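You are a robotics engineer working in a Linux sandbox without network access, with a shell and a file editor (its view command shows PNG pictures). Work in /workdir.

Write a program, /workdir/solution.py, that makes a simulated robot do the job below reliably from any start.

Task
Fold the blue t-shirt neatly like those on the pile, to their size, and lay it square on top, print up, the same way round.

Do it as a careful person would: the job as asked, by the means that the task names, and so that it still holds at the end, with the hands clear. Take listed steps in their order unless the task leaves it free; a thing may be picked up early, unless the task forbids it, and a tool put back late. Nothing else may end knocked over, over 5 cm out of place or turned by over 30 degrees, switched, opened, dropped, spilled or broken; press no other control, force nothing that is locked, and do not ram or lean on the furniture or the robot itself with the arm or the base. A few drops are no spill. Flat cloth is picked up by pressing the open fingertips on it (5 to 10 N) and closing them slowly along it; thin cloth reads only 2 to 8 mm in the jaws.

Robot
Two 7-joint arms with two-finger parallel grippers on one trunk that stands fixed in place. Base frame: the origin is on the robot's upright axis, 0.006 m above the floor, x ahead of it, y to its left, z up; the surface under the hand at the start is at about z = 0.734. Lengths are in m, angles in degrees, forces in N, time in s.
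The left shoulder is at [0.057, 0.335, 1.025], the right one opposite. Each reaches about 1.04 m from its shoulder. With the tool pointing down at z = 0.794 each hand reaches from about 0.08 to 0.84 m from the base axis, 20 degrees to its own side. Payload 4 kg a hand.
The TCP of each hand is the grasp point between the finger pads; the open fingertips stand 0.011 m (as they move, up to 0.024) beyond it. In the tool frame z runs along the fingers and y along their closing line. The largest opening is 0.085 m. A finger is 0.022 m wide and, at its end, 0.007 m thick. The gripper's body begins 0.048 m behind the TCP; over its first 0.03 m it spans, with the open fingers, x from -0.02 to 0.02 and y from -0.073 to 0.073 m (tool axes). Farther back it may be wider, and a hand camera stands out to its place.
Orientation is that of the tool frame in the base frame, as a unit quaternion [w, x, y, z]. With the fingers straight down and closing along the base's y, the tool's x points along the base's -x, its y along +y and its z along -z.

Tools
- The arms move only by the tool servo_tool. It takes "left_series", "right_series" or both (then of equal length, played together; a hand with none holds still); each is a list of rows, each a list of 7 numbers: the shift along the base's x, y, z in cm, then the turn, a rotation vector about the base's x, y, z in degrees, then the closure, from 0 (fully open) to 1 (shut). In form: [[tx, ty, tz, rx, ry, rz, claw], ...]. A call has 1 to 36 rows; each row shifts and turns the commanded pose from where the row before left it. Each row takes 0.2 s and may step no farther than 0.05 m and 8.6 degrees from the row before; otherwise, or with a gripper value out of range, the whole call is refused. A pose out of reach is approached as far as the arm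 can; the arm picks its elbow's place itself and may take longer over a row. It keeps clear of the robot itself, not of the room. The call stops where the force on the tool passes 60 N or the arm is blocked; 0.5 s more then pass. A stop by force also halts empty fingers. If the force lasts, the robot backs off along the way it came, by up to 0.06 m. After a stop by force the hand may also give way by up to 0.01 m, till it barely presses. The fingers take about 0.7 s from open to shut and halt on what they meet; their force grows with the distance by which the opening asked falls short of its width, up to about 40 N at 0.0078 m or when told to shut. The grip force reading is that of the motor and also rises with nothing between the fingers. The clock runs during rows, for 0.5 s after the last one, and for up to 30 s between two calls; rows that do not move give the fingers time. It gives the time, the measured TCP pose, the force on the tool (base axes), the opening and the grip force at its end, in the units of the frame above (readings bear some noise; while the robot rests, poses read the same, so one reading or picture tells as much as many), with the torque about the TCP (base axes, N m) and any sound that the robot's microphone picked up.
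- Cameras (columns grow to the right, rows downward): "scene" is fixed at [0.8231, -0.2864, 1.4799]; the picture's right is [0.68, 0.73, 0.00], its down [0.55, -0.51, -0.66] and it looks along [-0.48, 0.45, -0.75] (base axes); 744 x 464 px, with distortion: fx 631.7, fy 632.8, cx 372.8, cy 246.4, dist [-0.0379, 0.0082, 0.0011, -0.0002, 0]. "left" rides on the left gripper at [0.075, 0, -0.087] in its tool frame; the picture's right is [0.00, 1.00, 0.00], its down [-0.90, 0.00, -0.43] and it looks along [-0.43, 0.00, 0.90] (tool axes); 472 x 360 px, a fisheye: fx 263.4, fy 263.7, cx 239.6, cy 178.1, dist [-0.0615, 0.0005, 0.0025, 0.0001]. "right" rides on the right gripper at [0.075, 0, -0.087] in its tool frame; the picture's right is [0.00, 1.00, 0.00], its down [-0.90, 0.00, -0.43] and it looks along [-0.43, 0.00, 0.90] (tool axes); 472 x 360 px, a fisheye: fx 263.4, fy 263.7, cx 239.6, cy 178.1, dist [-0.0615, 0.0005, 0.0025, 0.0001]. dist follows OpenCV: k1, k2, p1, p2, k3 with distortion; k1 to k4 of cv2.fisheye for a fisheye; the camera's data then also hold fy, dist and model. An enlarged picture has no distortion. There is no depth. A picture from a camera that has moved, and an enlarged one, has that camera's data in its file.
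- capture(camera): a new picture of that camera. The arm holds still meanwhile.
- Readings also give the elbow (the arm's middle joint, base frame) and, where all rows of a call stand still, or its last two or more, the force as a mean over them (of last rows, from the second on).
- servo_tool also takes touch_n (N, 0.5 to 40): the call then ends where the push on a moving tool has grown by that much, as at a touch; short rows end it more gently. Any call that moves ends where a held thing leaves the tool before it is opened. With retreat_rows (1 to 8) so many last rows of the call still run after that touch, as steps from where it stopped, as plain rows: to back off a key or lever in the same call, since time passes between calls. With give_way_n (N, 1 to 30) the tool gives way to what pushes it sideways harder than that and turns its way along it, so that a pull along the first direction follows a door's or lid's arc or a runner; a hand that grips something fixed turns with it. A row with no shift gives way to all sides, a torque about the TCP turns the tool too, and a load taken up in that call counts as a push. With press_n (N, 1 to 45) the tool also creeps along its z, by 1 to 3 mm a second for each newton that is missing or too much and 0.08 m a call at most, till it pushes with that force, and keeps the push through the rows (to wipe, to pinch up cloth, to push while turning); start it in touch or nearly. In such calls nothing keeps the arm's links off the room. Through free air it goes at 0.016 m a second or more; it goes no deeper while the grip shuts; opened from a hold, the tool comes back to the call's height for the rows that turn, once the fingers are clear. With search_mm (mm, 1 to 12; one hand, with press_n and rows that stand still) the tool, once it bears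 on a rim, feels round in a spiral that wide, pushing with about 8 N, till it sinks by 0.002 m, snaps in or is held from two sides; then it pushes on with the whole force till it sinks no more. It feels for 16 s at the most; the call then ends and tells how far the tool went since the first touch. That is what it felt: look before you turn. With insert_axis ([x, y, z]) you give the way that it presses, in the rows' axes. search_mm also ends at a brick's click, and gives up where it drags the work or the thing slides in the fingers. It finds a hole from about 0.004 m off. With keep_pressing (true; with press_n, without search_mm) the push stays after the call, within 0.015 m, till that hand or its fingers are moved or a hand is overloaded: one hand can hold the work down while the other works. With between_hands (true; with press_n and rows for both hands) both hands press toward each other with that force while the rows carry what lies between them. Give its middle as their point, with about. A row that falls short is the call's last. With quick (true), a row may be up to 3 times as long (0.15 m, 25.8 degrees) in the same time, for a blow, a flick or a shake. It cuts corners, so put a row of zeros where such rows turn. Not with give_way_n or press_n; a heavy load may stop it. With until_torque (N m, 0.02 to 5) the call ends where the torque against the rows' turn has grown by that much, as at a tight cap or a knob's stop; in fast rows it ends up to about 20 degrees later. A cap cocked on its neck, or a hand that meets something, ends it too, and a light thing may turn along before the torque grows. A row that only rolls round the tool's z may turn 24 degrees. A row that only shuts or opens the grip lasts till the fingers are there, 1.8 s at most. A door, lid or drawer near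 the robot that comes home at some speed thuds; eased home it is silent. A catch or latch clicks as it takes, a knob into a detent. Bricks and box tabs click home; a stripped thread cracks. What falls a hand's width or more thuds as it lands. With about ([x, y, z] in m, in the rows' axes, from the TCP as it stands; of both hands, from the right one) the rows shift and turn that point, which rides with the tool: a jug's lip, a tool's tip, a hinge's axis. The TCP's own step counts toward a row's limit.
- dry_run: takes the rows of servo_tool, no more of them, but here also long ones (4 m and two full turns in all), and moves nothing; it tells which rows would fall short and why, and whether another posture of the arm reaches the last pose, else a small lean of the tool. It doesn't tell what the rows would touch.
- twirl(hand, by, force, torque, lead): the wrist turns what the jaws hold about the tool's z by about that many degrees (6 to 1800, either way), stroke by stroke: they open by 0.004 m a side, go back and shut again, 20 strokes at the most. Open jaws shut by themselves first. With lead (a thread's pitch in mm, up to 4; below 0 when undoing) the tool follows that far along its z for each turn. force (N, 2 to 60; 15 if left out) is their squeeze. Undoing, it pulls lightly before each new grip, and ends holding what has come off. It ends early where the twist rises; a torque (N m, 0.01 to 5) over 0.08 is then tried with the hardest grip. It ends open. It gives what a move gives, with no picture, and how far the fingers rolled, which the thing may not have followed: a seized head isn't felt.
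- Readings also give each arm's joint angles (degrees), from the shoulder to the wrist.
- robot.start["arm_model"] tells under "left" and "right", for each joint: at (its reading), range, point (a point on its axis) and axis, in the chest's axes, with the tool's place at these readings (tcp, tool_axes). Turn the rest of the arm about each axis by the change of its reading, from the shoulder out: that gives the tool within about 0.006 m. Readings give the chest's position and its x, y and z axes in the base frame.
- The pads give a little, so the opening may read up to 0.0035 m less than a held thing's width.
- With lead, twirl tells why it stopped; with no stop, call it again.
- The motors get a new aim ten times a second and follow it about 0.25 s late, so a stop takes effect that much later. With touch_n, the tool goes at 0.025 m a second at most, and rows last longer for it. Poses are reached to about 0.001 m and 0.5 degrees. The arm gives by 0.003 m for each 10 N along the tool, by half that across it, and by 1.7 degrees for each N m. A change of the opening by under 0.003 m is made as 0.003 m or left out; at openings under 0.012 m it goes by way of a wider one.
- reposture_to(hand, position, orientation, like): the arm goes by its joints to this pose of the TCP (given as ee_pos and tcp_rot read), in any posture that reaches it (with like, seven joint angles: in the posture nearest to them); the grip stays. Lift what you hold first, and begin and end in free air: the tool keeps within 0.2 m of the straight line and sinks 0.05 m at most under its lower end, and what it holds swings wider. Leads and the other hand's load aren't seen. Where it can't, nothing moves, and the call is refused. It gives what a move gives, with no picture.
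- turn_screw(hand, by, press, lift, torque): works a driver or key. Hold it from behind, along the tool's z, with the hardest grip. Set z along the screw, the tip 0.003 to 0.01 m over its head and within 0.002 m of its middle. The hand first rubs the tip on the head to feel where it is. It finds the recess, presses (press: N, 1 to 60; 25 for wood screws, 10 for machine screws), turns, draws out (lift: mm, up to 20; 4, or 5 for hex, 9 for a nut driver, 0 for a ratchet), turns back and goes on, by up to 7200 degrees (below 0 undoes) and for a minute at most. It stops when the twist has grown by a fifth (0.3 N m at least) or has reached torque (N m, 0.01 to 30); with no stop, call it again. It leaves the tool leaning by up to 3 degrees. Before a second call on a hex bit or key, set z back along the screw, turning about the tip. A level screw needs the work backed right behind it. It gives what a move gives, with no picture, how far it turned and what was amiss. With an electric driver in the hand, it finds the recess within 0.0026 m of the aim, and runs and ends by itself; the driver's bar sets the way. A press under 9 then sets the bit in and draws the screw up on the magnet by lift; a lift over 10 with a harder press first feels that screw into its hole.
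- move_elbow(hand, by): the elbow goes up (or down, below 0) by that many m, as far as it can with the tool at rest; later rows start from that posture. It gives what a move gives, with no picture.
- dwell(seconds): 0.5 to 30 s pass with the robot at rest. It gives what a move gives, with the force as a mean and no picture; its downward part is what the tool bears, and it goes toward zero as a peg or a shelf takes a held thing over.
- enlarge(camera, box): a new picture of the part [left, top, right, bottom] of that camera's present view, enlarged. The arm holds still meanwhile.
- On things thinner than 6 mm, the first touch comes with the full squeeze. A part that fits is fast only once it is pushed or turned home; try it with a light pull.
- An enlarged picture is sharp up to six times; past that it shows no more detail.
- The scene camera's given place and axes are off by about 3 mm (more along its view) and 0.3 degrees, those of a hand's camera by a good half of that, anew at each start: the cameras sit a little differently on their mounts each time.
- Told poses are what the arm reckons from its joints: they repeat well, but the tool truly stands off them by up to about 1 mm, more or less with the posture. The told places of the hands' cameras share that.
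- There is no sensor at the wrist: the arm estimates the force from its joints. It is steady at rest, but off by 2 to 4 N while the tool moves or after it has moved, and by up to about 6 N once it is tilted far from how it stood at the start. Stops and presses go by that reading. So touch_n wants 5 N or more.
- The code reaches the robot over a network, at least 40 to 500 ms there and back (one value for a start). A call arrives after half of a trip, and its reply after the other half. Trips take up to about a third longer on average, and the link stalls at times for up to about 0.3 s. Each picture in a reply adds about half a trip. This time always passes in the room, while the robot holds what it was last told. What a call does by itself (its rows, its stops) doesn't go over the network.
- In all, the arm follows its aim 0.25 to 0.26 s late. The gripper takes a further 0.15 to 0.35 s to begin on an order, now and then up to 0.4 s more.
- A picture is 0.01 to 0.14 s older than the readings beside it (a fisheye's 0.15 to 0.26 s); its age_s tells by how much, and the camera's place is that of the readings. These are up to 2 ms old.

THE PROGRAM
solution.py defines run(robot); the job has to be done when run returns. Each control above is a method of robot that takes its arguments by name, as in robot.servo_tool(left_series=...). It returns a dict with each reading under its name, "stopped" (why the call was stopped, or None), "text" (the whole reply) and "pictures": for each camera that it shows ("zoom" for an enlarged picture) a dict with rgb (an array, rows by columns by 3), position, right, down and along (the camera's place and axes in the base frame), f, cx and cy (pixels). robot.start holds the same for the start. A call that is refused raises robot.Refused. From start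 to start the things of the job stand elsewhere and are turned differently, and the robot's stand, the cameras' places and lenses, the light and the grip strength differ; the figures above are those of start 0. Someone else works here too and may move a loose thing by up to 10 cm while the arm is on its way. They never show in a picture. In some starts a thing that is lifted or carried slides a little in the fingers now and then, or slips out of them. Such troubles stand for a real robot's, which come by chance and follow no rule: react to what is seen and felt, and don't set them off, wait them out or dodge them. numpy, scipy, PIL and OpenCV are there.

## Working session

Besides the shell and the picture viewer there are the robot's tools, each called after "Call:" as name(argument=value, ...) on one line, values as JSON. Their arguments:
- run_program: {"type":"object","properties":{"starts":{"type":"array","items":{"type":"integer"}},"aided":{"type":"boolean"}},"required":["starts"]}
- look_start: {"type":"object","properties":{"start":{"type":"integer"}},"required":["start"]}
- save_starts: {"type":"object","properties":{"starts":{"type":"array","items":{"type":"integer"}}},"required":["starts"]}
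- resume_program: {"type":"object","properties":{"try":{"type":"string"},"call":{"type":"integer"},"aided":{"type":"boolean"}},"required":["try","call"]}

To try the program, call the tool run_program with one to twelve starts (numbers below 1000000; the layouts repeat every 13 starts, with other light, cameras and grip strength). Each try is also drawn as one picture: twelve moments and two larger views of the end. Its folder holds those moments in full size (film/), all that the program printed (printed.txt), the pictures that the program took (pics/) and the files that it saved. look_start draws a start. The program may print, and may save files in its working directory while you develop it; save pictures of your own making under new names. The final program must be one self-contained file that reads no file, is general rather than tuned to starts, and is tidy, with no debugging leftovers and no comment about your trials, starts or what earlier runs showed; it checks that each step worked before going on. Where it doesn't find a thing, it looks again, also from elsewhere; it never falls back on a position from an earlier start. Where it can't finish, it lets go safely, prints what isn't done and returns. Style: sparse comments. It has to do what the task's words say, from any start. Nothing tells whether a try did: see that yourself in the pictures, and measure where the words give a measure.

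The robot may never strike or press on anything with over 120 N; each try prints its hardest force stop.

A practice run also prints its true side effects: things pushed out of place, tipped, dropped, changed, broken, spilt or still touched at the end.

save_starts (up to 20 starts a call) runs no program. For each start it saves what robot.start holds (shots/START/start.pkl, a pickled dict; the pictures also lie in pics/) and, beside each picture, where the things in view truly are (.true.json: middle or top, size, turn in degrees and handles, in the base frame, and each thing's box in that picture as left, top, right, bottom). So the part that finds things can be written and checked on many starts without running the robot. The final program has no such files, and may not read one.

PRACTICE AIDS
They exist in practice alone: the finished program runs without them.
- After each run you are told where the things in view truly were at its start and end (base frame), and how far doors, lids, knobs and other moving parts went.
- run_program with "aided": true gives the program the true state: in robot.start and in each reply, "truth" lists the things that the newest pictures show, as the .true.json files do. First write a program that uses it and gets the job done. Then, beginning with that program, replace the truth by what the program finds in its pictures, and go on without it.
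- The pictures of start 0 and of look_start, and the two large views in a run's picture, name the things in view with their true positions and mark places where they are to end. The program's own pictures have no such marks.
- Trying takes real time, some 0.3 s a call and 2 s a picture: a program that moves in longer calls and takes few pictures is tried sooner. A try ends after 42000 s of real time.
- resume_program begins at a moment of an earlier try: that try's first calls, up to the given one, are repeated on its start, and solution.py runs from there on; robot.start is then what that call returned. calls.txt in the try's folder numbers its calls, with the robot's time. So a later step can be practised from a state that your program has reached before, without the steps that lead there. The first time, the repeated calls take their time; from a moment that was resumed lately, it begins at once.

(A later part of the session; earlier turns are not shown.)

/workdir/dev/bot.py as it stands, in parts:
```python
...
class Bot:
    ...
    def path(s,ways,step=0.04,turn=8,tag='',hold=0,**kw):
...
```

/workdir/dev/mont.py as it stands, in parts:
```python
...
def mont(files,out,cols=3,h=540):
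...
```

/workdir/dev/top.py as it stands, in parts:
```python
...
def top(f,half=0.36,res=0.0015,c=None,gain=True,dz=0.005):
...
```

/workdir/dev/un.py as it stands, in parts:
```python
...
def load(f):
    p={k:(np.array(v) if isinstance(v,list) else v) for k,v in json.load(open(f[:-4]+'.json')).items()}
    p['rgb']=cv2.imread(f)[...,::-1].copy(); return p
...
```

```bash
cd /workdir && cat src/b_move.py
```

```text
# ---------------------------------------------------------------- moving
# A pose is [x, y, z, yaw, lean towards x, lean towards y, closure].

HALF = 0.5
JAW = 0.0425
THIN = 0.0007
CLEAR = 0.14
MAST = 0.27                           # the wrists keep this far from the robot's axis
UP = np.array([0, 0, 1.0])
HAND_BALLS = np.array([[0, 0, 0.005, 0.022], [0, 0.045, -0.06, 0.026], [0, -0.045, -0.06, 0.026],
                       [0, 0, -0.115, 0.048], [0.07, 0, -0.105, 0.036], [0, 0, -0.2, 0.048]])
RADII = np.r_[HAND_BALLS[:, 3], 0.064, 0.074, 0.08, 0.08, 0.07, 0.06]

Step = collections.namedtuple("Step", "point yaw lean outside grab")


def tool_axes(yaw, lean):
    way, angle = unit(lean), np.radians(dist(lean, 0))[..., None]
    ahead = np.moveaxis(towards(yaw), 0, -1)
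    axes = []
    for level in (-ahead, left_of(ahead)):
        part = (level * way).sum(-1, keepdims=True)
        axes.append(np.concatenate([level + part * (np.cos(angle) - 1) * way, part * np.sin(angle)], -1))
    return np.stack(axes + [np.concatenate([way * np.sin(angle), -np.cos(angle)], -1)], -2)


def orientation(pose):
    return Rotation.from_matrix(tool_axes(pose[3], pose[4:6]).T)


def servo_rows(poses):
    return [[*(100 * (b[:3] - a[:3])).tolist(),
             *(orientation(b) * orientation(a).inv()).as_rotvec(degrees=True).tolist(),
             float(np.clip(b[6], 0, 1))] for a, b in zip(poses[:-1], poses[1:])]


def fingertip(closure):
    """How far the fingertips stand beyond the TCP."""
    return np.interp(closure, [0, 0.2, 0.3, 0.5, 0.6, 0.8, 1],
                     [0.011, 0.016, 0.0183, 0.0218, 0.0228, 0.0242, 0.0245])


class Arm:
    def __init__(self, model, chest):
        self.at, self.range = np.radians(model["at"]), np.radians(model["range"])
        self.points, self.axes = np.array(model["point"]) + chest, unit(np.array(model["axis"]))
        self.tcp = np.array(model["tcp"]) + chest
        self.tool = Rotation.from_matrix(np.array(model["tool_axes"]).T).as_matrix()
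        self.shoulder, elbow, wrist = self.points[[1, 3, 5]]
        self.upper, self.fore, self.hand = dist([self.shoulder, elbow, wrist], [elbow, wrist, self.tcp])

    def forward(self, joints):
        turn, shift, points, axes = np.eye(3), np.zeros(3), [], []
        steps = Rotation.from_rotvec(self.axes * (joints - self.at)[:, None]).as_matrix()
        for step, point, axis in zip(steps, self.points, self.axes):
            points.append(turn @ point + shift)
            axes.append(turn @ axis)
            turn, shift = turn @ step, shift + turn @ (point - step @ point)
        return turn @ self.tcp + shift, turn @ self.tool, np.array(points), np.array(axes)

    def joints(self, pose):
        """Joint angles for a pose, with the elbow straight up."""
        goal = orientation(pose).as_matrix()
        azimuth = heading(pose[:3] - self.hand * goal[:, 2] - self.shoulder)
        q = np.radians([azimuth * self.axes[0, 2], 30, 0, 80, 0, 60, 0])
        for _ in range(60):
            tcp, tool, points, axes = self.forward(q)
            error = np.r_[pose[:3] - tcp, 0.3 * Rotation.from_matrix(goal @ tool.T).as_rotvec()]
            jacobian = np.vstack([np.cross(axes, tcp - points).T, 0.3 * axes.T])
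            jacobian[:, 2] = 0
            step = jacobian.T @ np.linalg.solve(jacobian @ jacobian.T + 1e-4 * np.eye(6), error)
            q = np.clip(q + step / max(1, np.abs(step).max() / 0.3), *self.range.T)
        return np.degrees(q)

    def shape(self, tcp, axes):
        """Centres of balls round the arm with its elbow up, and how much it strains there."""
        along = axes[..., 2, :]
        wrist = tcp - self.hand * along
        reach, out = dist(wrist, self.shoulder)[..., None], unit(wrist - self.shoulder)
        foot = (self.upper ** 2 - self.fore ** 2 + reach ** 2) / (2 * reach)
        up = unit(UP - out * out[..., 2:])
        elbow = self.shoulder + foot * out + np.sqrt(over(self.upper ** 2, foot ** 2)) * up
        bend = np.degrees(np.arccos(np.clip((unit(wrist - elbow) * along).sum(-1, keepdims=True), -1, 1)))
        ahead = ((elbow - self.shoulder)[..., :2] * unit(out[..., :2])).sum(-1, keepdims=True)
        strain = np.concatenate([200 * over(reach, self.upper + self.fore - 0.03), 200 * over(0.3, reach),
                                 over(bend, 100) / 3, over(22, bend) / 8, 30 * over(0.13, ahead),
                                 150 * over(MAST, dist(wrist[..., None, :2], 0))], -1)
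        links = [a + t * (b - a) for a, b in ((wrist, elbow), (elbow, self.shoulder)) for t in (0, 0.33, 0.66)]
        return np.concatenate([tcp[..., None, :] + HAND_BALLS[:, :3] @ axes, np.stack(links, -2)], -2), strain

    def easy_yaw(self, xy):
        return 180 + heading((xy[..., :2] - self.shoulder[:2]).T)

    def easy_lean(self, tcp, least=0):
        """The smallest outward lean that reaches a place."""
        yaw = self.easy_yaw(tcp)
        leans = np.outer(np.arange(least, 60), -towards(yaw))
        wrists = tcp - self.hand * tool_axes(yaw, leans)[:, 2]
        return leans[over(dist(wrists, self.shoulder), self.upper + self.fore - 0.025).argmin()]


class Track:
    """The way of one pinch, as x, y and height of the fingertips; it takes hold at the first point.

    across: heading of the closing line, kept to within about `spare` degrees;
    turn and tilt: the change of yaw and the wanted lean at each point;
    play: by about how many degrees the fingers may twist the held edge;
    edge: one finger pins the cloth at the first point while the other sweeps in against `across`;
    dip: slope of the closing line that lets the sweeping finger reach the lowest layer;
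    away: the shift with which the opened fingers leave the last point;
    rank: 1 or 2 where two hands are too close to pinch at once, so that the first leans aside for the second."""

    def __init__(self, points, across, spare=60, turn=0, tilt=0, play=50, edge=False, dip=0, away=(0, 0, 0.03), rank=0):
        self.across, self.spare, self.play, self.edge, self.dip = across, spare, play, edge, dip
        self.grab = max(rank, 1)
        lead = np.outer([[CLEAR, 0], [0.1, 0, 0.005], [0.24, 0.24, 0]][rank], UP)
        self.points = np.vstack([points[0] + lead, points[1:], points[-1] + away, points[-1] + away + CLEAR * UP])
        self.turn = np.pad(np.broadcast_to(turn, len(points)), (len(lead) - 1, 2), "edge")
        self.tilt = np.pad(np.broadcast_to(tilt, (len(points), 2)), ((len(lead) - 1, 2), (0, 0)), "edge")

    def sweeper(self, yaw):
        return np.sign(left_of(towards(yaw)) @ towards(self.across)) * self.edge

    def steps(self, yaws, leans):
        outside = left_of(towards(yaws[self.grab])) * self.sweeper(yaws[self.grab])
        return [Step(*step, outside * (i <= self.grab), i == self.grab)
                for i, step in enumerate(zip(self.points, yaws, leans))]


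class Rig:
    """The two arms, addressed by fingertip place and height over the table."""

    def __init__(self, robot):
        self.robot, self.state = robot, robot.start
        chest = np.array(robot.start["chest position"])
        self.arms = {h: Arm(robot.start["arm_model"][h], chest) for h in HANDS}
        self.aim = {h: np.array([0, 0, 0, 180, 0, 0, 0.0]) for h in HANDS}
        self.z = 0.735                # nominal until the table has been touched
        self.table = None
        for hand in HANDS:
            self.aim[hand] = self.measured(hand)

    def measured(self, hand):
        w, x, y, z = self.state[hand + "_tcp_rot"]
        rotation = Rotation.from_quat([x, y, z, w])
        along = rotation.apply([0, 0, 1])
        lean = unit(along[:2]) * np.degrees(np.arccos(np.clip(-along[2], -1, 1)))
        pose = np.r_[self.state[hand + "_ee_pos"], self.aim[hand][3], lean, self.aim[hand][6]]
        pose[3] -= (orientation(pose).inv() * rotation).as_rotvec(degrees=True)[2]
        return pose

    def pose(self, point, yaw, lean=(0, 0), closure=1.0):
        """Shut fingertips over the point, the hand's lowest part at its height."""
        axes, tip = tool_axes(yaw, np.array(lean, float)), fingertip(closure)
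        parts = np.array([[0, 0.011, JAW * (1 - closure) + 0.007, tip], [0, 0.02, 0.073, -0.048],
                          [0.03, 0.07, 0.04, -0.08]])
        drop = (parts @ [-axes[0, 2], abs(axes[0, 2]), abs(axes[1, 2]), -axes[2, 2]]).max()
        drop += (-fingertip(1) * axes[2, 2] - drop) * np.interp(point[2], [0.06, 0.16], [0, 1])
        return np.r_[point[:2] - fingertip(1) * axes[2, :2], self.z + point[2] + drop, yaw, lean, closure]

    def shifted(self, hand, by=(0, 0, 0), closure=None):
        pose = self.aim[hand] + np.r_[by, 0, 0, 0, 0]
        pose[6] = pose[6] if closure is None else closure
        return pose

    def postures(self, tracks, yaws):
        """Yaws and leans that keep the arms within reach, over the table and clear of each other."""
        def unpack(x):
            for hand, part in zip(tracks, np.split(x.reshape(*x.shape[:-1], -1, 3), len(tracks), -2)):
                yield hand, part[..., 0], part[..., 1:]

        def residuals(x):
            parts, balls = [], []
            for (hand, yaw, lean), first in zip(unpack(x), yaws):
                track, arm, axes = tracks[hand], self.arms[hand], tool_axes(yaw, lean)
                centres, strain = arm.shape(track.points + [0, 0, self.z] - fingertip(1) * axes[..., 2, :], axes)
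                most = 45 + 150 * track.points[:, 2]
                grab = track.grab
                slope = axes[:, grab, 1, 2] + track.sweeper(first) * np.sin(np.radians(track.dip))
                held = np.degrees((axes[..., :2] * towards(first + track.turn).T[:, None]).sum(-1))
                parts += [(yaw[:, grab] - first) / track.spare, 100 * slope, 8 * track.dip * axes[:, grab, 0, 2],
                          0.5 * track.dip * strain[:, grab], (held - held[:, [grab]]) / track.play,
                          (lean - track.tilt) / 30, np.diff(lean - track.tilt, axis=1) / 15,
                          strain, over(dist(lean, 0), most) / 3, over(np.abs(yaw - arm.easy_yaw(track.points)), 135) / 5]
                parts.append(150 * over(self.table.right - 0.035 + RADII, self.table.local(centres[..., :2])[..., 1]))
                balls.append(centres)
            if len(balls) == 2:
                gaps = dist(balls[0][..., None, :], balls[1][..., None, :, :]) - RADII - RADII[:, None]
                parts.append(250 * over(0.022, gaps.min(-1)))
            return np.hstack([p.reshape(len(x), -1) for p in parts])

        guess = [np.outer(yaw + track.turn, [1, 0, 0]) for yaw, track in zip(yaws, tracks.values())]
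        cost, best = minimise(residuals, np.ravel(guess), 0.05)
        return cost, {h: tracks[h].steps(yaw, lean) for h, yaw, lean in unpack(best)}

    def plan(self, tracks, hands=None):
        """Cost and steps by hand, for the best sharing of one or two tracks."""
        options = []
        for order in [hands] if hands else itertools.permutations(HANDS, len(tracks)):
            choices = []
            for hand, track in zip(order, tracks):
                easy = np.mean(self.arms[hand].easy_yaw(track.points) - track.turn)
                offs = wrap(track.across + np.array([90, 270]) - easy)
                choices.append([(easy + off, abs(off) / 100) for off in offs if abs(off) < 140])
            crossed = sum(-SIDE[h] * t.points[:, 1] for h, t in zip(order, tracks)).max() * (len(tracks) - 1)
            for choice in itertools.product(*choices):
                yaws, twists = zip(*choice)
                cost, steps = self.postures(dict(zip(order, tracks)), yaws)
                options.append((cost + sum(twists) + 3000 * over(crossed, 0.06), steps))
        return min(options, key=lambda option: option[0])

    def move(self, ways, speed=0.24, **options):
        """Pass through waypoints, each a dict of poses by hand. Tells why it stopped, if it did."""
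        hands = [h for h in HANDS if any(h in way for way in ways)]
        if speed > 0.25:
            options["quick"] = True
        turn = 14 if speed > 0.25 else 8.3
        track = [np.array([self.aim[h] for h in hands])]
        for way in ways:
            start = track[-1]
            change = np.array([way.get(h, pose) for h, pose in zip(hands, start)]) - start
            need = max(dist(change[:, :3], 0).max() / (0.2 * speed), dist(change[:, 3:6], 0).max() / turn)
            count = max(1, int(np.ceil(need)))
            while any(dist(row[3:6], 0) > turn + 0.2 for s, c in zip(start, change)
                      for row in servo_rows([s + c * i / count for i in range(count + 1)])):
                count += 1
            track += [start + change * (i + 1) / count for i in range(count)]
        track = np.array(track)
        for first in range(0, len(track) - 1, 36):
            part = track[first:first + 37]
            series = {h + "_series": servo_rows(part[:, i]) for i, h in enumerate(hands)}
            self.state = self.robot.servo_tool(**series, **options)
            trouble = self.state["stopped"] or next((k for k in self.state if "out of reach" in k), None)
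            for i, hand in enumerate(hands):
                self.aim[hand] = part[-1, i]
                free = self.aim[hand][2] > self.z + 0.1
                off = dist(self.aim[hand][:3], self.state[hand + "_ee_pos"]) > 0.003
                if trouble or "press_n" in options or (free and off):
                    self.aim[hand] = self.measured(hand)
            if trouble:
                return trouble
        return None

    def go(self, ways, speed=0.24, **options):
        trouble = self.move(ways, speed, **options)
        if trouble:
            raise Failure(trouble)

    def room(self, poses):
        """The least room between the arms, and the way from the right one to the left one there."""
        left, right = (self.arms[h].shape(poses[h][:3], tool_axes(poses[h][3], poses[h][4:6]))[0] for h in HANDS)
        gaps = dist(left[:, None], right) - RADII - RADII[:, None]
        i, j = np.unravel_index(gaps.argmin(), gaps.shape)
        return gaps[i, j], unit(left[i] - right[j])

    def travel(self, poses):
        """Through free air, bowing apart where the arms would meet."""
        ways = []
        for share in np.linspace(0, 1, 7)[1:]:
            ways.append({h: aim + share * (poses.get(h, aim) - aim) for h, aim in self.aim.items()})
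            for _ in range(8 if share < 1 else 0):
                room, apart = self.room(ways[-1])
                for hand, pose in ways[-1].items():
                    pose[:2] += SIDE[hand] * apart[:2] * over(0.04, room) / 2
        self.go(ways, 0.4)

    def reposture(self, hand, pose, share=1.0):
        """Go to the pose with the elbow up, or that share of the way up."""
        x, y, z, w = orientation(pose).as_quat().tolist()
        like = share * self.arms[hand].joints(pose) + (1 - share) * np.array(self.state[hand + "_joint angles"])
        try:
            self.state = self.robot.reposture_to(hand=hand, position=pose[:3].tolist(), orientation=[w, x, y, z],
                                                 like=like.tolist())
        except self.robot.Refused:
            return False
        self.aim[hand][:6] = pose[:6]
        if self.state["stopped"]:
            self.aim[hand] = self.measured(hand)
            raise Failure(self.state["stopped"])
        return True

    def raise_elbow(self, hand):
        joints, pose = wrap(np.array(self.state[hand + "_joint angles"])), self.aim[hand].copy()
        if (abs(joints[2]) > 30 or joints[5] < -20) and not self.reposture(hand, pose):
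            for share in (0.33, 0.5, 1):
                self.reposture(hand, pose, share)

    def view(self, hand, height=0.005):
        return View(self.robot.capture(camera=hand)["pictures"][hand], self.z + height)

    def look(self, hand, xy, height, distance=0.3):
        """A view from straight above a place."""
        yaw = self.arms[hand].easy_yaw(xy)
        tcp = np.r_[xy + 0.055 * towards(yaw), self.z + height + distance]
        self.travel({hand: np.r_[tcp, yaw, self.arms[hand].easy_lean(tcp, 14), 0]})
        self.robot.dwell(seconds=0.5)
        return self.view(hand, height)

    def feel(self, hand, xy, above):
        """Touches a top that lies lower than `above`, and tells its z."""
        def at(height):
            return {hand: self.pose(np.r_[xy, height], yaw, lean, HALF)}

        yaw, lean = self.arms[hand].easy_yaw(xy), self.arms[hand].easy_lean(np.r_[xy, self.z + above + 0.12])
        self.go([at(above + 0.1), at(above)])
        if not self.move([at(-0.04)], 0.012, touch_n=6):
            raise Failure("no top was felt")
        self.go([{hand: self.aim[hand]}] * 8, press_n=6)
        z = self.z + self.state[hand + "_ee_pos"][2] - at(0)[hand][2]
        self.go([{hand: self.shifted(hand, [0, 0, 0.12])}])
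        return z

    def holds(self, hand, least=THIN):
        return self.aim[hand][6] > 0.95 and least < self.state[hand + "_gripper_width"] < 0.03

    def check(self, hands):
        if not all(self.holds(h) for h in hands):
            raise Failure("the cloth is not in the fingers")

    def way(self, steps, index, closure=1.0, rise=0.0, deeper=0.0):
        poses = {}
        for hand in steps:
            point, yaw, lean, outside, _ = steps[hand][index]
            poses[hand] = self.pose(point + np.r_[outside * (JAW * (1 - closure) - deeper), rise], yaw, lean, closure)
        return poses

    def close_on(self, steps, closure, deeper, force):
        self.go([self.way(steps, 1, closure, rise, deeper) for rise in (0.04, 0.009, 0.002)])
        self.go([{h: self.aim[h] for h in steps}] * 4, press_n=force, insert_axis=[0, 0, -1])
        level = self.way(steps, 1, closure)
        offsets = {h: min(self.aim[h][2] - level[h][2], 0.007) for h in steps}
        ways = []
        for i, shut in enumerate(np.r_[np.linspace(closure, 1, 5), 1]):
            ways.append(self.way(steps, 1, shut, 0, deeper))
            for hand, pose in ways[-1].items():
                pose[:3] += np.r_[0.0006 * (-1) ** i * towards(pose[3]), offsets[hand] - 0.001]
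        self.go(ways)
        if any(self.state[h + "_gripper_width"] > 0.009 for h in steps):
            self.go([{h: self.shifted(h, 0.002 * UP) for h in steps}] * 3)
        print("pinch", deeper, *[f"{h[0]} off {1000 * offsets[h]:.1f} lean {np.degrees(np.arcsin(tool_axes(*steps[h][1][1:3])[0, 2])):.0f} w {1000 * self.state[h + '_gripper_width']:.1f} g {self.state[h + '_grasp_force']:.0f}" for h in steps])  # dev

    def seize(self, steps, closure, thick):
        """A hand that has caught too little cloth tries again, farther in."""
        self.close_on(steps, closure, 0, 8 if thick else 6)
        for deeper in (0.004, 0.009):
            lacking = {h: steps[h] for h in steps if not self.holds(h, 0.004 if thick else 0.0015)}
            if lacking:
                self.go([self.way(lacking, 1, 0.7, rise) for rise in (0.002, 0.003, 0.004, 0.005, 0.04)])
                self.close_on(lacking, over(closure, deeper / (2 * JAW)), deeper, 9)
        self.check(steps)

    def pinch(self, steps, closure=HALF, thick=False):
        self.travel(self.way(steps, 0, closure))
        for hand in steps:
            self.raise_elbow(hand)
        first = {h: s for h, s in steps.items() if s[1].grab}
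        second = {h: s[1:] for h, s in steps.items() if h not in first}
        if second:
            self.go([self.way(second, 0, closure)])
        self.seize(first, closure, thick)
        if second:
            self.go([self.way(first, 1, rise=0.005), self.way(first, 2)])
            self.seize(second, closure, thick)

    def follow(self, steps, first=2, last=-2, speed=0.24):
        """A waypoint that is just out of reach is passed over."""
        ways = [self.way(steps, i) for i in range(len(next(iter(steps.values()))))[first:last]]
        while trouble := self.move(ways, speed):
            gaps = [max(dist(way[h][:3], self.aim[h][:3]) for h in way) for way in ways]
            if self.state["stopped"] or min(gaps) > 0.06:
                raise Failure(trouble)
            ways = ways[np.argmin(gaps) + 1:]
        self.check(steps)

    def shake(self, steps, index, times=3):
        if len(steps) == 1:
            self.raise_elbow(*steps)
        if self.move([self.way(steps, index, rise=rise) for rise in (-0.09, 0) * times], 0.6):
            self.go([self.way(steps, index)])
        self.check(steps)

    def release(self, steps, closure=0.65):
        self.go([self.way(steps, -3, closure, 0.0005 * i) for i in range(1, 5)] + [self.way(steps, -2, closure)], 0.12)
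        self.part(self.way(steps, -1, min(closure, 0.65)))

    def part(self, poses):
        """Go to the poses, spread a little apart."""
        middle = np.mean([pose[:2] for pose in poses.values()], 0)
        self.move([{h: np.r_[pose[:2] + 0.03 * unit(pose[:2] - middle), pose[2:]] for h, pose in poses.items()}])
```

```bash
cd /workdir && cat dev/seq.py && cat dev/e6.py && cat dev/hook.py && ls runs/032_start1045 && ls runs/032_start1045/caps | head -80 && cat runs/032_start1045/printed.txt | head -80
```

```text
# seq.py RUN size first last starts... : one row of top views per start (captures of find/look)
import sys,glob,json,os; sys.path.insert(0,'/workdir/dev')
import numpy as np
from top import top; from mont import mont
run,h,a,b=sys.argv[1],int(sys.argv[2]),sys.argv[3],sys.argv[4]; a=int(a); b=None if b=='e' else int(b)
S=sys.argv[5:] or sorted((d.split('start')[1] for d in glob.glob(f'/workdir/runs/{run}_start*')),key=int)
half=float(os.environ.get('H',0.3)); W=os.environ.get('W','find'); rows=[]
import re
for s in S:
    fs=[f for f in sorted(glob.glob(f'/workdir/runs/{run}_start{s}/caps/*.png')) if 'scene' not in f and re.search(W,json.load(open(f[:-4]+'.json'))['who'])][a:b]
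    rows.append([top(f,half,2*half/h,dz=float(os.environ.get('DZ',0.005))) for f in fs])
n=max(map(len,rows)); rows=[r for r in rows if r]
mont([im for r in rows for im in r+[np.zeros((h,h,3),np.uint8)]*(n-len(r))],'/workdir/v/m.png',int(os.environ.get('C',n)),h)
def fake_run(job):
    import solution; solution.require=lambda c,m: None
    job.survey(); job.locate_pile(); job.choose_bench(); B=job.bench
    job.spread_by_ends(Shirt(fill(B.world([[-0.13,0.21],[0,0.15],[0,-0.1],[-0.03,-0.24],[-0.13,-0.1]]))))
    F=Frame(B.world([0.0,0.21]),heading(-B.y)); m=np.sign(B.y[1]); shirt=Shirt(fill(F.world(PATTERN)))
    print('side',job.spread_by_side(shirt,shirt.clear_sides()[0])); F=job.berth(shirt) or F
    job.find=lambda height=0:fill(F.world(np.clip(PATTERN,[-1,-0.092],[1,0.092 if height else 1])*[1,m]))
    def parcel_at(hand,xy,height,roughly=None):
        job.step_aside(OTHER[hand]); job.rig.look(hand,xy,height)
        if roughly is None:
            import copy; P=copy.copy(job.pile); P.rim=P.rim+xy-P.origin; P.origin=xy; P.fullness=0.9; P.length=0.224; P.width=0.185; return P
        return Parcel(fill(Frame(xy,roughly).world(np.array([[1,1],[-1,1],[-1,-1],[1,-1]])*[0.114,0.092])),roughly)
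    job.parcel_at=parcel_at
    job.stack(job.fold_in_half(job.fold_sides(shirt))); job.inspect(); job.put_down(); job.top-=0.02; job.take_back(); job.home and job.return_pile()
def experiment(job,n,robot):
    if 'fake' in vars(robot): return fake_run(job)
    r=job.persist(job.attempt,2)
    if r: print('FAILED',r,file=robot.out)
    if job.home: print('home',job.persist(job.return_pile,2),file=robot.out)
    job.step_aside('left'); job.rig.look('right',job.pile.origin+[-0.1,0.06],job.top+0.02); job.rig.view('scene')
import os,sys,re,time,pickle,traceback
import numpy as np
class Logged:
    def __init__(s,robot):
        s.r=robot; s.start=dict(robot.start); s.Refused=robot.Refused; s.n=0; s.t0=time.time(); s.job=None; s.truth=robot.start.get('truth')
        if 'arm_model' not in s.start: s.start['arm_model']=pickle.load(open('/workdir/shots/2/start.pkl','rb'))['arm_model']
        s.num=int(re.search(r'start(\d+)',os.getcwd()).group(1)); s.out=sys.stdout
        sys.stdout=open('log.txt','w',buffering=1); np.set_printoptions(precision=3,suppress=True,linewidth=200); os.makedirs('caps',exist_ok=True)
    def __getattr__(s,name):
        def call(**kw):
            who='/'.join(f.name for f in traceback.extract_stack()[:-1] if f.filename.endswith('solution.py') and f.name not in('run','go','move','<module>','<lambda>','experiment'))
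            try: r=getattr(s.r,name)(**kw)
            except s.Refused as e:
                s.n+=1; print(f'#{s.n}',who,'REFUSED',e); raise
            s.n+=1
            if name=='capture':
                tr=r.get('truth'); s.truth=tr or s.truth
                import json; from PIL import Image
                p=r['pictures'][kw['camera']]; f=f"caps/{s.n:03d}_{kw['camera']}"
                Image.fromarray(p['rgb']).save(f+'.png')
                json.dump({**{k:(v.tolist() if hasattr(v,'tolist') else v) for k,v in p.items() if k!='rgb'},'truth':json.dumps(tr),'z':float(s.job.rig.z) if s.job else 0.74,'who':who},open(f+'.json','w'))
                print(f'#{s.n} cap',kw['camera'],who,*[(t['own_corners'],t['neck'],t['lies_open']) for t in tr or [] if 'neck' in t])
            elif 'left_ee_pos' in r:
                print(f"#{s.n} {who} t={r['clock']:.1f} real={time.time()-s.t0:.0f}",*[f"{h[0].upper()}{np.array(r[h+'_ee_pos'])} F{np.round(r[h+'_force']).astype(int)} w{r[h+'_gripper_width']*1000:.1f} g{r[h+'_grasp_force']:.0f} q{r[h+'_joint angles'][2]:.0f},{r[h+'_joint angles'][6]:.0f}" for h in('left','right') if h+'_series' in kw or kw.get('hand')==h],f"e{r['right_elbow'][1]:.2f}",r['stopped'] or '',*[f'{k}: {v}' for k,v in r.items() if 'reach' in k or 'sound' in k])
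            return r
        return call
calls.txt
caps
film
film.png
log.txt
pics
printed.txt
solution.py
004_right.json
004_right.png
005_left.json
005_left.png
006_scene.json
006_scene.png
010_right.json
010_right.png
011_left.json
011_left.png
019_right.json
019_right.png
027_right.json
027_right.png
029_left.json
029_left.png
042_left.json
042_left.png
054_left.json
054_left.png
066_left.json
066_left.png
078_left.json
078_left.png
091_left.json
091_left.png
104_left.json
104_left.png
116_left.json
116_left.png
128_left.json
128_left.png
139_left.json
139_left.png
149_left.json
149_left.png
166_left.json
166_left.png
170_right.json
170_right.png
184_left.json
184_left.png
195_right.json
195_right.png
219_right.json
219_right.png
222_left.json
222_left.png
236_left.json
236_left.png
248_left.json
248_left.png
260_left.json
260_left.png
272_left.json
272_left.png
284_left.json
284_left.png
296_left.json
296_left.png
305_left.json
305_left.png
315_left.json
315_left.png
332_left.json
332_left.png
336_right.json
336_right.png
350_left.json
350_left.png
361_right.json
361_right.png
369_right.json
369_right.png
370_scene.json
370_scene.png
FAILED the print does not show smoothly on top
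```

```bash
cd /workdir && sed -n '/^#128 /,/^#150 /p' runs/032_start1045/log.txt | cut -c1-260; cat > dev/ff.py <<'EOF'
# ff.py RUN size starts : last flatten view and the two fold_sides views, per attempt
import sys,glob,json,os; sys.path.insert(0,'/workdir/dev')
import numpy as np
from top import top; from mont import mont
run,h=sys.argv[1],int(sys.argv[2]); rows=[]
for s in sys.argv[3:]:
    fs=[f for f in sorted(glob.glob(f'/workdir/runs/{run}_start{s}/caps/*.png')) if 'scene' not in f]
    who=[json.load(open(f[:-4]+'.json'))['who'] for f in fs]
    row=[]
    for i,w in enumerate(who[:-2]):
        if 'flatten' in w and 'fold_sides' in who[i+1]:
            row+=[top(f,0.3,0.6/h,dz=0.005) for f in fs[i:i+3]]
    rows.append(row[:6]+[np.zeros((h,h,3),np.uint8)]*(6-len(row[:6])))
mont([im for r in rows for im in r],'/workdir/v/m.png',6,h)
EOF
python3 dev/ff.py 032 290 1045 1058 1136 2618
```

```text
#128 cap left persist/attempt/flatten/find/view ([[0.929, 0.195, 0.755], [0.688, 0.024, 0.747], [0.412, 0.224, 0.754], [0.802, 0.517, 0.757]], [0.559, 0.442, 0.747], 0.97)
shirt 1.0 0.95 False [1, -1] 127
berth [-0.004  0.105  2.23 ]
work 10
#129 persist/attempt/fold_sides/fold_side/fold/pinch/travel t=370.9 real=3122 L[0.419 0.219 0.91 ] F[-1 -2  0] w41.2 g0 q-37,17 R[0.672 0.037 0.911] F[ 1  1 -1] w41.2 g0 q38,-58 e-0.07 
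#130 persist/attempt/fold_sides/fold_side/fold/pinch/raise_elbow/reposture t=374.4 real=3125 R[0.673 0.036 0.91 ] F[2 0 0] w41.2 g0 q0,-71 e-0.13 
#131 persist/attempt/fold_sides/fold_side/fold/pinch/raise_elbow/reposture t=377.0 real=3127 L[0.42  0.219 0.91 ] F[ 0 -1 -1] w41.2 g0 q-1,34 e-0.13 
#132 persist/attempt/fold_sides/fold_side/fold/pinch/seize/close_on t=378.8 real=3134 L[0.42 0.22 0.77] F[-1  0  2] w41.2 g0 q-1,33 R[0.673 0.038 0.772] F[0 0 1] w41.2 g0 q3,-74 e-0.10 
#133 persist/attempt/fold_sides/fold_side/fold/pinch/seize/close_on t=380.4 real=3156 L[0.421 0.221 0.769] F[-1  1  7] w41.6 g1 q-1,33 R[0.674 0.038 0.771] F[-1  0  5] w41.6 g1 q3,-74 e-0.10 
#134 persist/attempt/fold_sides/fold_side/fold/pinch/seize/close_on t=382.4 real=3191 L[0.436 0.231 0.772] F[-2 -1  6] w2.4 g38 q-2,36 R[0.685 0.053 0.773] F[-1 -3  5] w3.2 g6 q3,-73 e-0.09 
pinch 0 r off 1.0 lean 13 w 3.2 g 6 l off 1.7 lean 0 w 2.4 g 38
#135 persist/attempt/fold_sides/fold_side/fold/follow t=387.8 real=3285 L[0.57  0.33  0.781] F[ 0 -1 -2] w2.4 g37 q-6,62 R[0.663 0.027 0.777] F[-3 -1  4] w3.2 g6 q-0,-68 e-0.12 
#136 persist/attempt/fold_sides/fold_side/fold/release t=390.0 real=3317 L[0.597 0.351 0.789] F[-1  0 -2] w27.2 g0 q-5,63 R[0.689 0.048 0.777] F[ 0 -2 -1] w27.2 g0 q0,-69 e-0.11 
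#137 persist/attempt/fold_sides/fold_side/fold/release/part t=391.9 real=3327 L[0.589 0.38  0.92 ] F[-1 -1  0] w30.4 g0 q-6,62 R[0.696 0.018 0.916] F[-1 -1  0] w30.0 g0 q0,-66 e-0.15 
#138 persist/attempt/fold_sides/fold_side/fold/park/travel t=395.0 real=3329 L[0.489 0.299 1.269] F[ 0 -1 -1] w85.2 g0 q16,-5 R[ 0.501 -0.12   1.269] F[ 0 -2  1] w84.8 g0 q-4,-45 e-0.33 
#139 cap left persist/attempt/fold_sides/find/view ([[0.848, 0.139, 0.756], [0.673, 0.01, 0.76], [0.57, 0.326, 0.762], [0.706, 0.454, 0.756]], [0.463, 0.371, 0.747], 0.76)
crease [ 0.001 -0.003  0.116  0.101  0.087  0.009]
work 24
#140 persist/attempt/fold_sides/fold_side/fold/pinch/travel t=399.8 real=3334 L[0.713 0.444 0.909] F[ 1 -1  0] w41.2 g0 q13,66 R[0.803 0.165 0.906] F[ 0 -1  4] w40.4 g0 q-4,-48 e-0.08 
#141 persist/attempt/fold_sides/fold_side/fold/pinch/seize/close_on t=402.3 real=3353 L[0.714 0.444 0.77 ] F[ 0 -1  2] w41.2 g0 q13,68 R[0.801 0.166 0.771] F[-2 -1  4] w40.4 g0 q4,-62 e-0.05 
#142 persist/attempt/fold_sides/fold_side/fold/pinch/seize/close_on t=403.9 real=3379 L[0.714 0.444 0.769] F[ 0 -1  6] w41.6 g0 q13,68 R[0.802 0.166 0.771] F[-2 -2  6] w40.4 g1 q4,-61 e-0.05 
#143 persist/attempt/fold_sides/fold_side/fold/pinch/seize/close_on t=405.9 real=3411 L[0.7   0.433 0.771] F[1 0 6] w3.2 g16 q13,67 R[0.802 0.148 0.772] F[-1  0  5] w4.0 g12 q5,-62 e-0.05 
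pinch 0 r off 1.8 lean 44 w 4.0 g 12 l off 1.6 lean -0 w 3.2 g 16
#144 persist/attempt/fold_sides/fold_side/fold/follow t=409.3 real=3473 L[0.498 0.271 0.784] F[ 0 -1  2] w3.2 g16 q41,22 R[0.725 0.077 0.781] F[-2 -2  0] w4.0 g12 q-3,-52 e-0.13 
#145 persist/attempt/fold_sides/fold_side/fold/release t=411.3 real=3507 L[0.471 0.248 0.792] F[ 1 -1  0] w27.2 g0 q43,19 R[0.698 0.056 0.782] F[-1  0  1] w27.2 g0 q-1,-53 e-0.13 
#146 persist/attempt/fold_sides/fold_side/fold/release/part t=413.9 real=3530 L[0.449 0.268 0.923] F[2 0 0] w30.0 g0 q64,22 R[0.721 0.036 0.916] F[ 0 -1  1] w30.0 g0 q-10,-42 e-0.19 
#147 persist/attempt/fold_sides/fold_side/fold/park/travel t=416.7 real=3532 L[0.489 0.298 1.267] F[ 0 -1  0] w85.2 g0 q123,3 R[ 0.499 -0.12   1.271] F[0 0 2] w85.2 g0 q-10,-45 e-0.33 
#148 persist/attempt/fold_sides/fold_side/fold/park/raise_elbow/reposture t=423.1 real=3537 L[0.49  0.299 1.271] F[0 0 0] w85.2 g0 q10,-6 e-0.33 
#149 cap left persist/attempt/fold_sides/find/view ([[0.747, 0.05, 0.773], [0.666, 0.001, 0.76], [0.595, 0.318, 0.76], [0.489, 0.279, 0.762]], [0.498, 0.378, 0.747], 0.47)
strip [-10.54    0.435   0.168   0.869]
work 84
#150 persist/attempt/fold_in_half/fold/pinch/travel t=426.5 real=3540 L[0.735 0.053 1.01 ] F[0 0 0] w42.8 g0 q5,-26 R[0.632 0.001 0.87 ] F[1 0 1] w43.2 g0 q-17,-5 e-0.22 
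```

View /workdir/v/m.png

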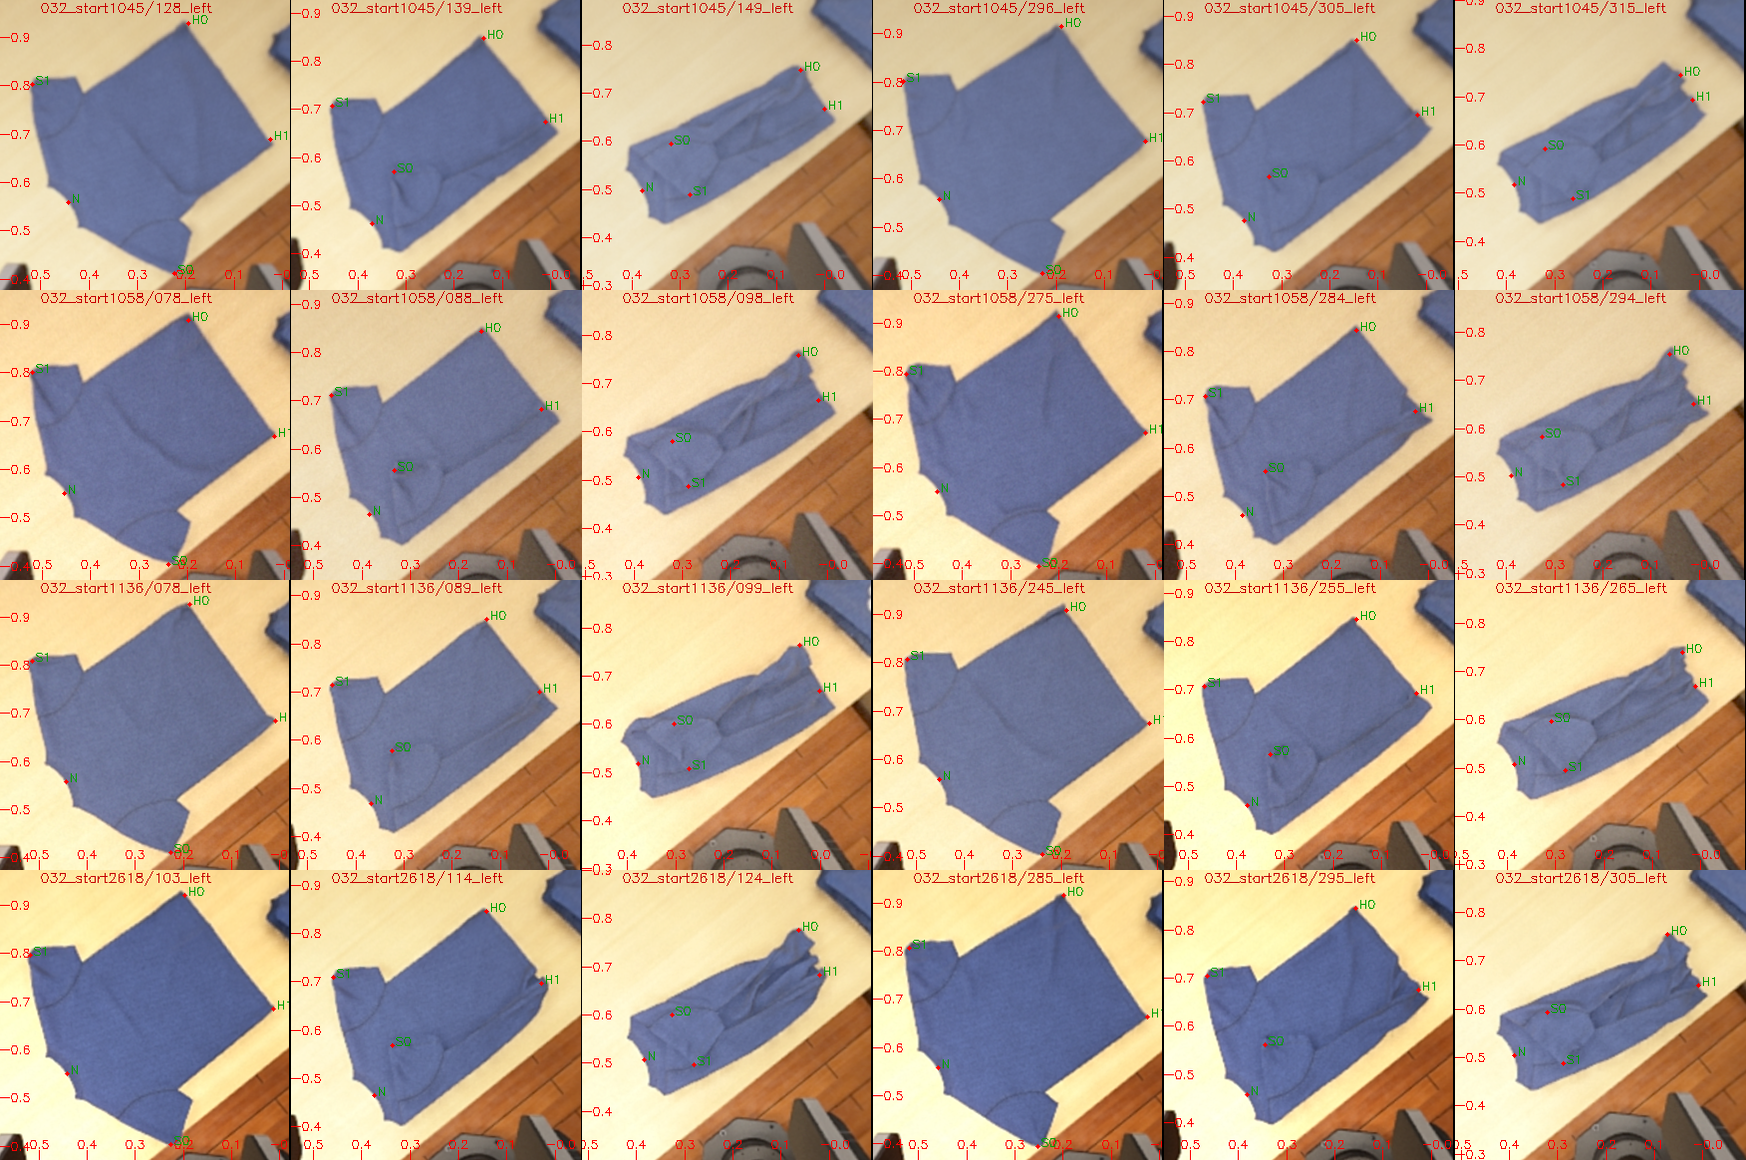

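```bash
cd /workdir && for s in 1045 1058 1136 2618 356 1069; do echo == $s; grep -v '^#' runs/032_start$s/log.txt | sed -n '/^berth/,/^laid\|^FAILED/p' | head -19 | cut -c1-200; done; python3 dev/fin.py 032 250 1045 1058 1136 2618
```

```text
== 1045
berth [-0.004  0.105  2.23 ]
work 10
pinch 0 r off 1.0 lean 13 w 3.2 g 6 l off 1.7 lean 0 w 2.4 g 38
crease [ 0.001 -0.003  0.116  0.101  0.087  0.009]
work 24
pinch 0 r off 1.8 lean 44 w 4.0 g 12 l off 1.6 lean -0 w 3.2 g 16
strip [-10.54    0.435   0.168   0.869]
work 84
pinch 0 r off 2.2 lean 1 w 5.2 g 19
pinch 0 l off -0.8 lean 6 w 3.2 g 39
parcel [-0.001 -0.001] -0.4 [0.234 0.175 0.904]
pile [ 0.037  0.865 -0.102 47.846  0.223  0.183  0.926]
stack 245 0.067
 left 193(0,-6) 193(0,-7) 193(-3,-5) 193(-3,-4) 193(-2,-4) 193(-1,-5) 230(6,-5) 266(17,-3) 281(32,-7) 281(32,-1) 285(31,-0) 289(31,1) 291(32,1) 292(32,2) 296(37,3) 295(41,3)
  right 227(1,24) 213(2,30) 230(11,3) 230(9,6) 229(8,9) 229(8,12) 267(9,11) 304(13,14) 324(20,21) 324(16,24) 327(21,25) 329(27,27) 330(33,29) 330(35,29) 331(48,27) 332(50,36)
pinch 0 l off -1.2 lean -1 w 5.6 g 25
pinch 0 r off -1.3 lean 10 w 6.4 g 16
sag left 0.086 -0.0166
laid [ 0.04   0.749 -9.     0.05   0.01 ]
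== 1058
berth [-0.006  0.099  3.169]
work 10
pinch 0 r off 0.6 lean 13 w 3.1 g 14 l off 1.6 lean 0 w 2.9 g 10
crease [-0.001 -0.01  -0.749  0.101  0.098  0.01 ]
work 25
pinch 0 r off 0.9 lean 44 w 3.6 g 10 l off 2.3 lean -1 w 3.1 g 14
strip [-10.299   0.434   0.17    0.878]
work 100
pinch 0 r off -1.1 lean 1 w 5.3 g 25
pinch 0 l off 0.2 lean 7 w 4.1 g 43
parcel [ 0.001 -0.001] -3.5 [0.245 0.18  0.897]
pile [ 0.037  0.863 -0.103 47.83   0.226  0.186  0.918]
stack 275 0.078
 left 190(-0,-6) 190(0,-7) 190(-1,-5) 190(-1,-4) 190(-1,-4) 190(0,-5) 227(7,-5) 264(18,-3) 281(33,-7) 281(33,-2) 284(32,-1) 288(32,0) 291(32,1) 292(33,2) 296(38,3) 294(43,4)
  right 225(3,25) 211(6,32) 228(12,4) 228(9,6) 227(8,10) 228(8,12) 266(6,11) 304(5,12) 324(19,21) 324(15,23) 327(20,25) 329(27,27) 330(32,28) 331(34,28) 332(50,27) 332(51,35)
pinch 0 l off -1.8 lean -1 w 7.9 g 22
pinch 0 r off -2.6 lean 11 w 6.7 g 26
sag left 0.088 -0.0158
laid [ 0.026  0.868 13.     0.046 -0.014]
== 1136
berth [-0.005  0.099  2.987]
work 10
pinch 0 r off 0.6 lean 13 w 4.0 g 11 l off 1.5 lean 0 w 2.8 g 30
crease [-0.004  0.001 -0.936  0.094  0.087  0.005]
work 23
pinch 0 r off 1.5 lean 42 w 3.6 g 11 l off 1.8 lean -0 w 3.2 g 6
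strip [-13.511   0.438   0.168   0.872]
work 109
pinch 0 r off 3.0 lean 1 w 6.4 g 8
pinch 0 l off -0.8 lean 7 w 4.8 g 30
parcel [ 0.021 -0.006] -6.5 [0.226 0.181 0.903]
pile [ 0.037  0.865 -0.101 48.062  0.222  0.183  0.917]
stack 422 0.062
 left 183(-1,-6) 183(-1,-7) 183(-1,-6) 183(-1,-6) 183(0,-7) 184(3,-8) 223(9,-6) 263(18,-4) 282(34,-6) 282(33,-1) 285(32,-0) 289(32,1) 291(32,1) 292(33,2) 296(37,3) 295(42,4)
  right 227(9,29) 212(13,37) 230(14,8) 230(12,9) 230(11,11) 230(10,13) 271(10,13) 313(13,17) 326(20,23) 326(17,26) 328(21,27) 330(28,29) 332(33,30) 332(35,29) 333(48,28) 333(50,35)
pinch 0 l off -1.2 lean -1 w 6.8 g 8
pinch 0 r off -1.9 lean 15 w 5.2 g 7
sag left 0.07 -0.0325
laid [  0.033   0.    -20.     -0.05   -0.05 ]
== 2618
berth [-0.003  0.101  1.541]
work 11
pinch 0 r off 1.2 lean 13 w 2.8 g 16 l off 2.0 lean 0 w 2.3 g 15
crease [ 0.001 -0.005 -0.753  0.087  0.098  0.013]
work 25
pinch 0 r off 1.9 lean 44 w 3.2 g 43 l off 2.1 lean -0 w 2.8 g 9
strip [-9.196  0.441  0.172  0.852]
work 24
pinch 0 r off -0.2 lean 0 w 5.5 g 5
pinch 0 l off 4.6 lean 2 w 6.9 g 12
parcel [-0.003 -0.002] -2.7 [0.246 0.183 0.862]
pile [ 0.038  0.866 -0.102 47.46   0.223  0.184  0.92 ]
stack 272 0.078
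 left 192(-0,-6) 192(0,-7) 192(-0,-5) 192(-1,-4) 192(-0,-4) 192(1,-3) 229(7,-4) 265(17,-3) 281(33,-8) 281(31,-3) 285(31,-2) 288(32,0) 291(33,2) 292(34,3) 296(39,5) 294(45,6)
  right 227(3,24) 212(5,31) 229(12,4) 229(9,6) 229(8,10) 228(8,12) 267(9,11) 305(13,15) 324(20,22) 324(18,25) 326(21,25) 329(27,27) 330(33,29) 330(35,28) 332(51,26) 332(53,35)
pinch 0 l off -2.9 lean -1 w 6.4 g 19
pinch 0 r off -2.8 lean 11 w 5.5 g 11
sag left 0.092 -0.0108
laid [ 0.088  0.911 -3.     0.03   0.008]
== 356
berth [-0.009  0.081  5.87 ]
work 9
pinch 0 r off 1.8 lean 6 w 3.5 g 6 l off 2.3 lean -0 w 3.2 g 5
crease [-0.001 -0.001 -1.499  0.081  0.094  0.01 ]
work 24
pinch 0 r off 1.8 lean 44 w 3.5 g 24 l off 1.9 lean -1 w 3.2 g 4
strip [-6.709  0.432  0.168  0.866]
work 78
pinch 0 r off 0.0 lean 0 w 4.0 g 9
pinch 0 l off -0.4 lean 6 w 6.5 g 9
parcel [0.011 0.003] -10.0 [0.234 0.18  0.822]
FAILED the shirt is not folded to the pile's size
berth [-0.01   0.086  5.945]
work 9
pinch 0 r off 1.7 lean 10 w 3.5 g 24 l off 1.7 lean 0 w 3.2 g 4
crease [-0.004 -0.004 -1.657  0.088  0.102  0.01 ]
work 25
pinch 0 r off 2.1 lean 45 w 4.7 g 5 l off 1.8 lean -1 w 2.7 g 8
strip [-10.667   0.43    0.172   0.866]
== 1069
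berth [ 0.04  -0.125  3.258]
work 14
pinch 0 l off 1.2 lean 5 w 3.6 g 13 r off 1.8 lean 6 w 2.4 g 9
crease [-0.005 -0.004  2.798 -0.075 -0.1    0.019]
work 39
pinch 0 l off 1.9 lean 33 w 2.4 g 33 r off 1.8 lean 46 w 2.4 g 34
strip [-3.949  0.432  0.168  0.937]
work 267
pinch 0 r off 0.3 lean 27 w 3.2 g 10
pinch 0 l off -0.3 lean 10 w 4.8 g 16
parcel [-0.001 -0.004] 3.0 [0.242 0.175 0.9  ]
pile [ 0.037  0.802 -0.372 21.322  0.224  0.182  0.92 ]
stack 272 0.078
 left 154(14,5) 154(9,3) 152(22,-9) 154(18,0) 156(15,-4) 157(17,-6) 132(22,-3) 109(29,-13) 79(41,-25) 80(42,-21) 79(43,-22) 77(48,-24) 74(51,-26) 74(48,-30) 67(55,-34) 58(68,-33)
  right 164(14,18) 164(14,14) 165(7,6) 165(6,21) 164(8,28) 163(14,31) 144(13,16) 123(12,6) 102(12,1) 101(13,-0) 101(11,-1) 101(13,-2) 101(19,-1) 101(20,-0) 99(34,2) 98(39,3)
pinch 0 l off -2.5 lean 7 w 6.8 g 19
pinch 0 r off -1.1 lean 5 w 8.0 g 30
sag right 0.098 -0.0041
laid [ 0.042  0.9   12.     0.05  -0.036]
```

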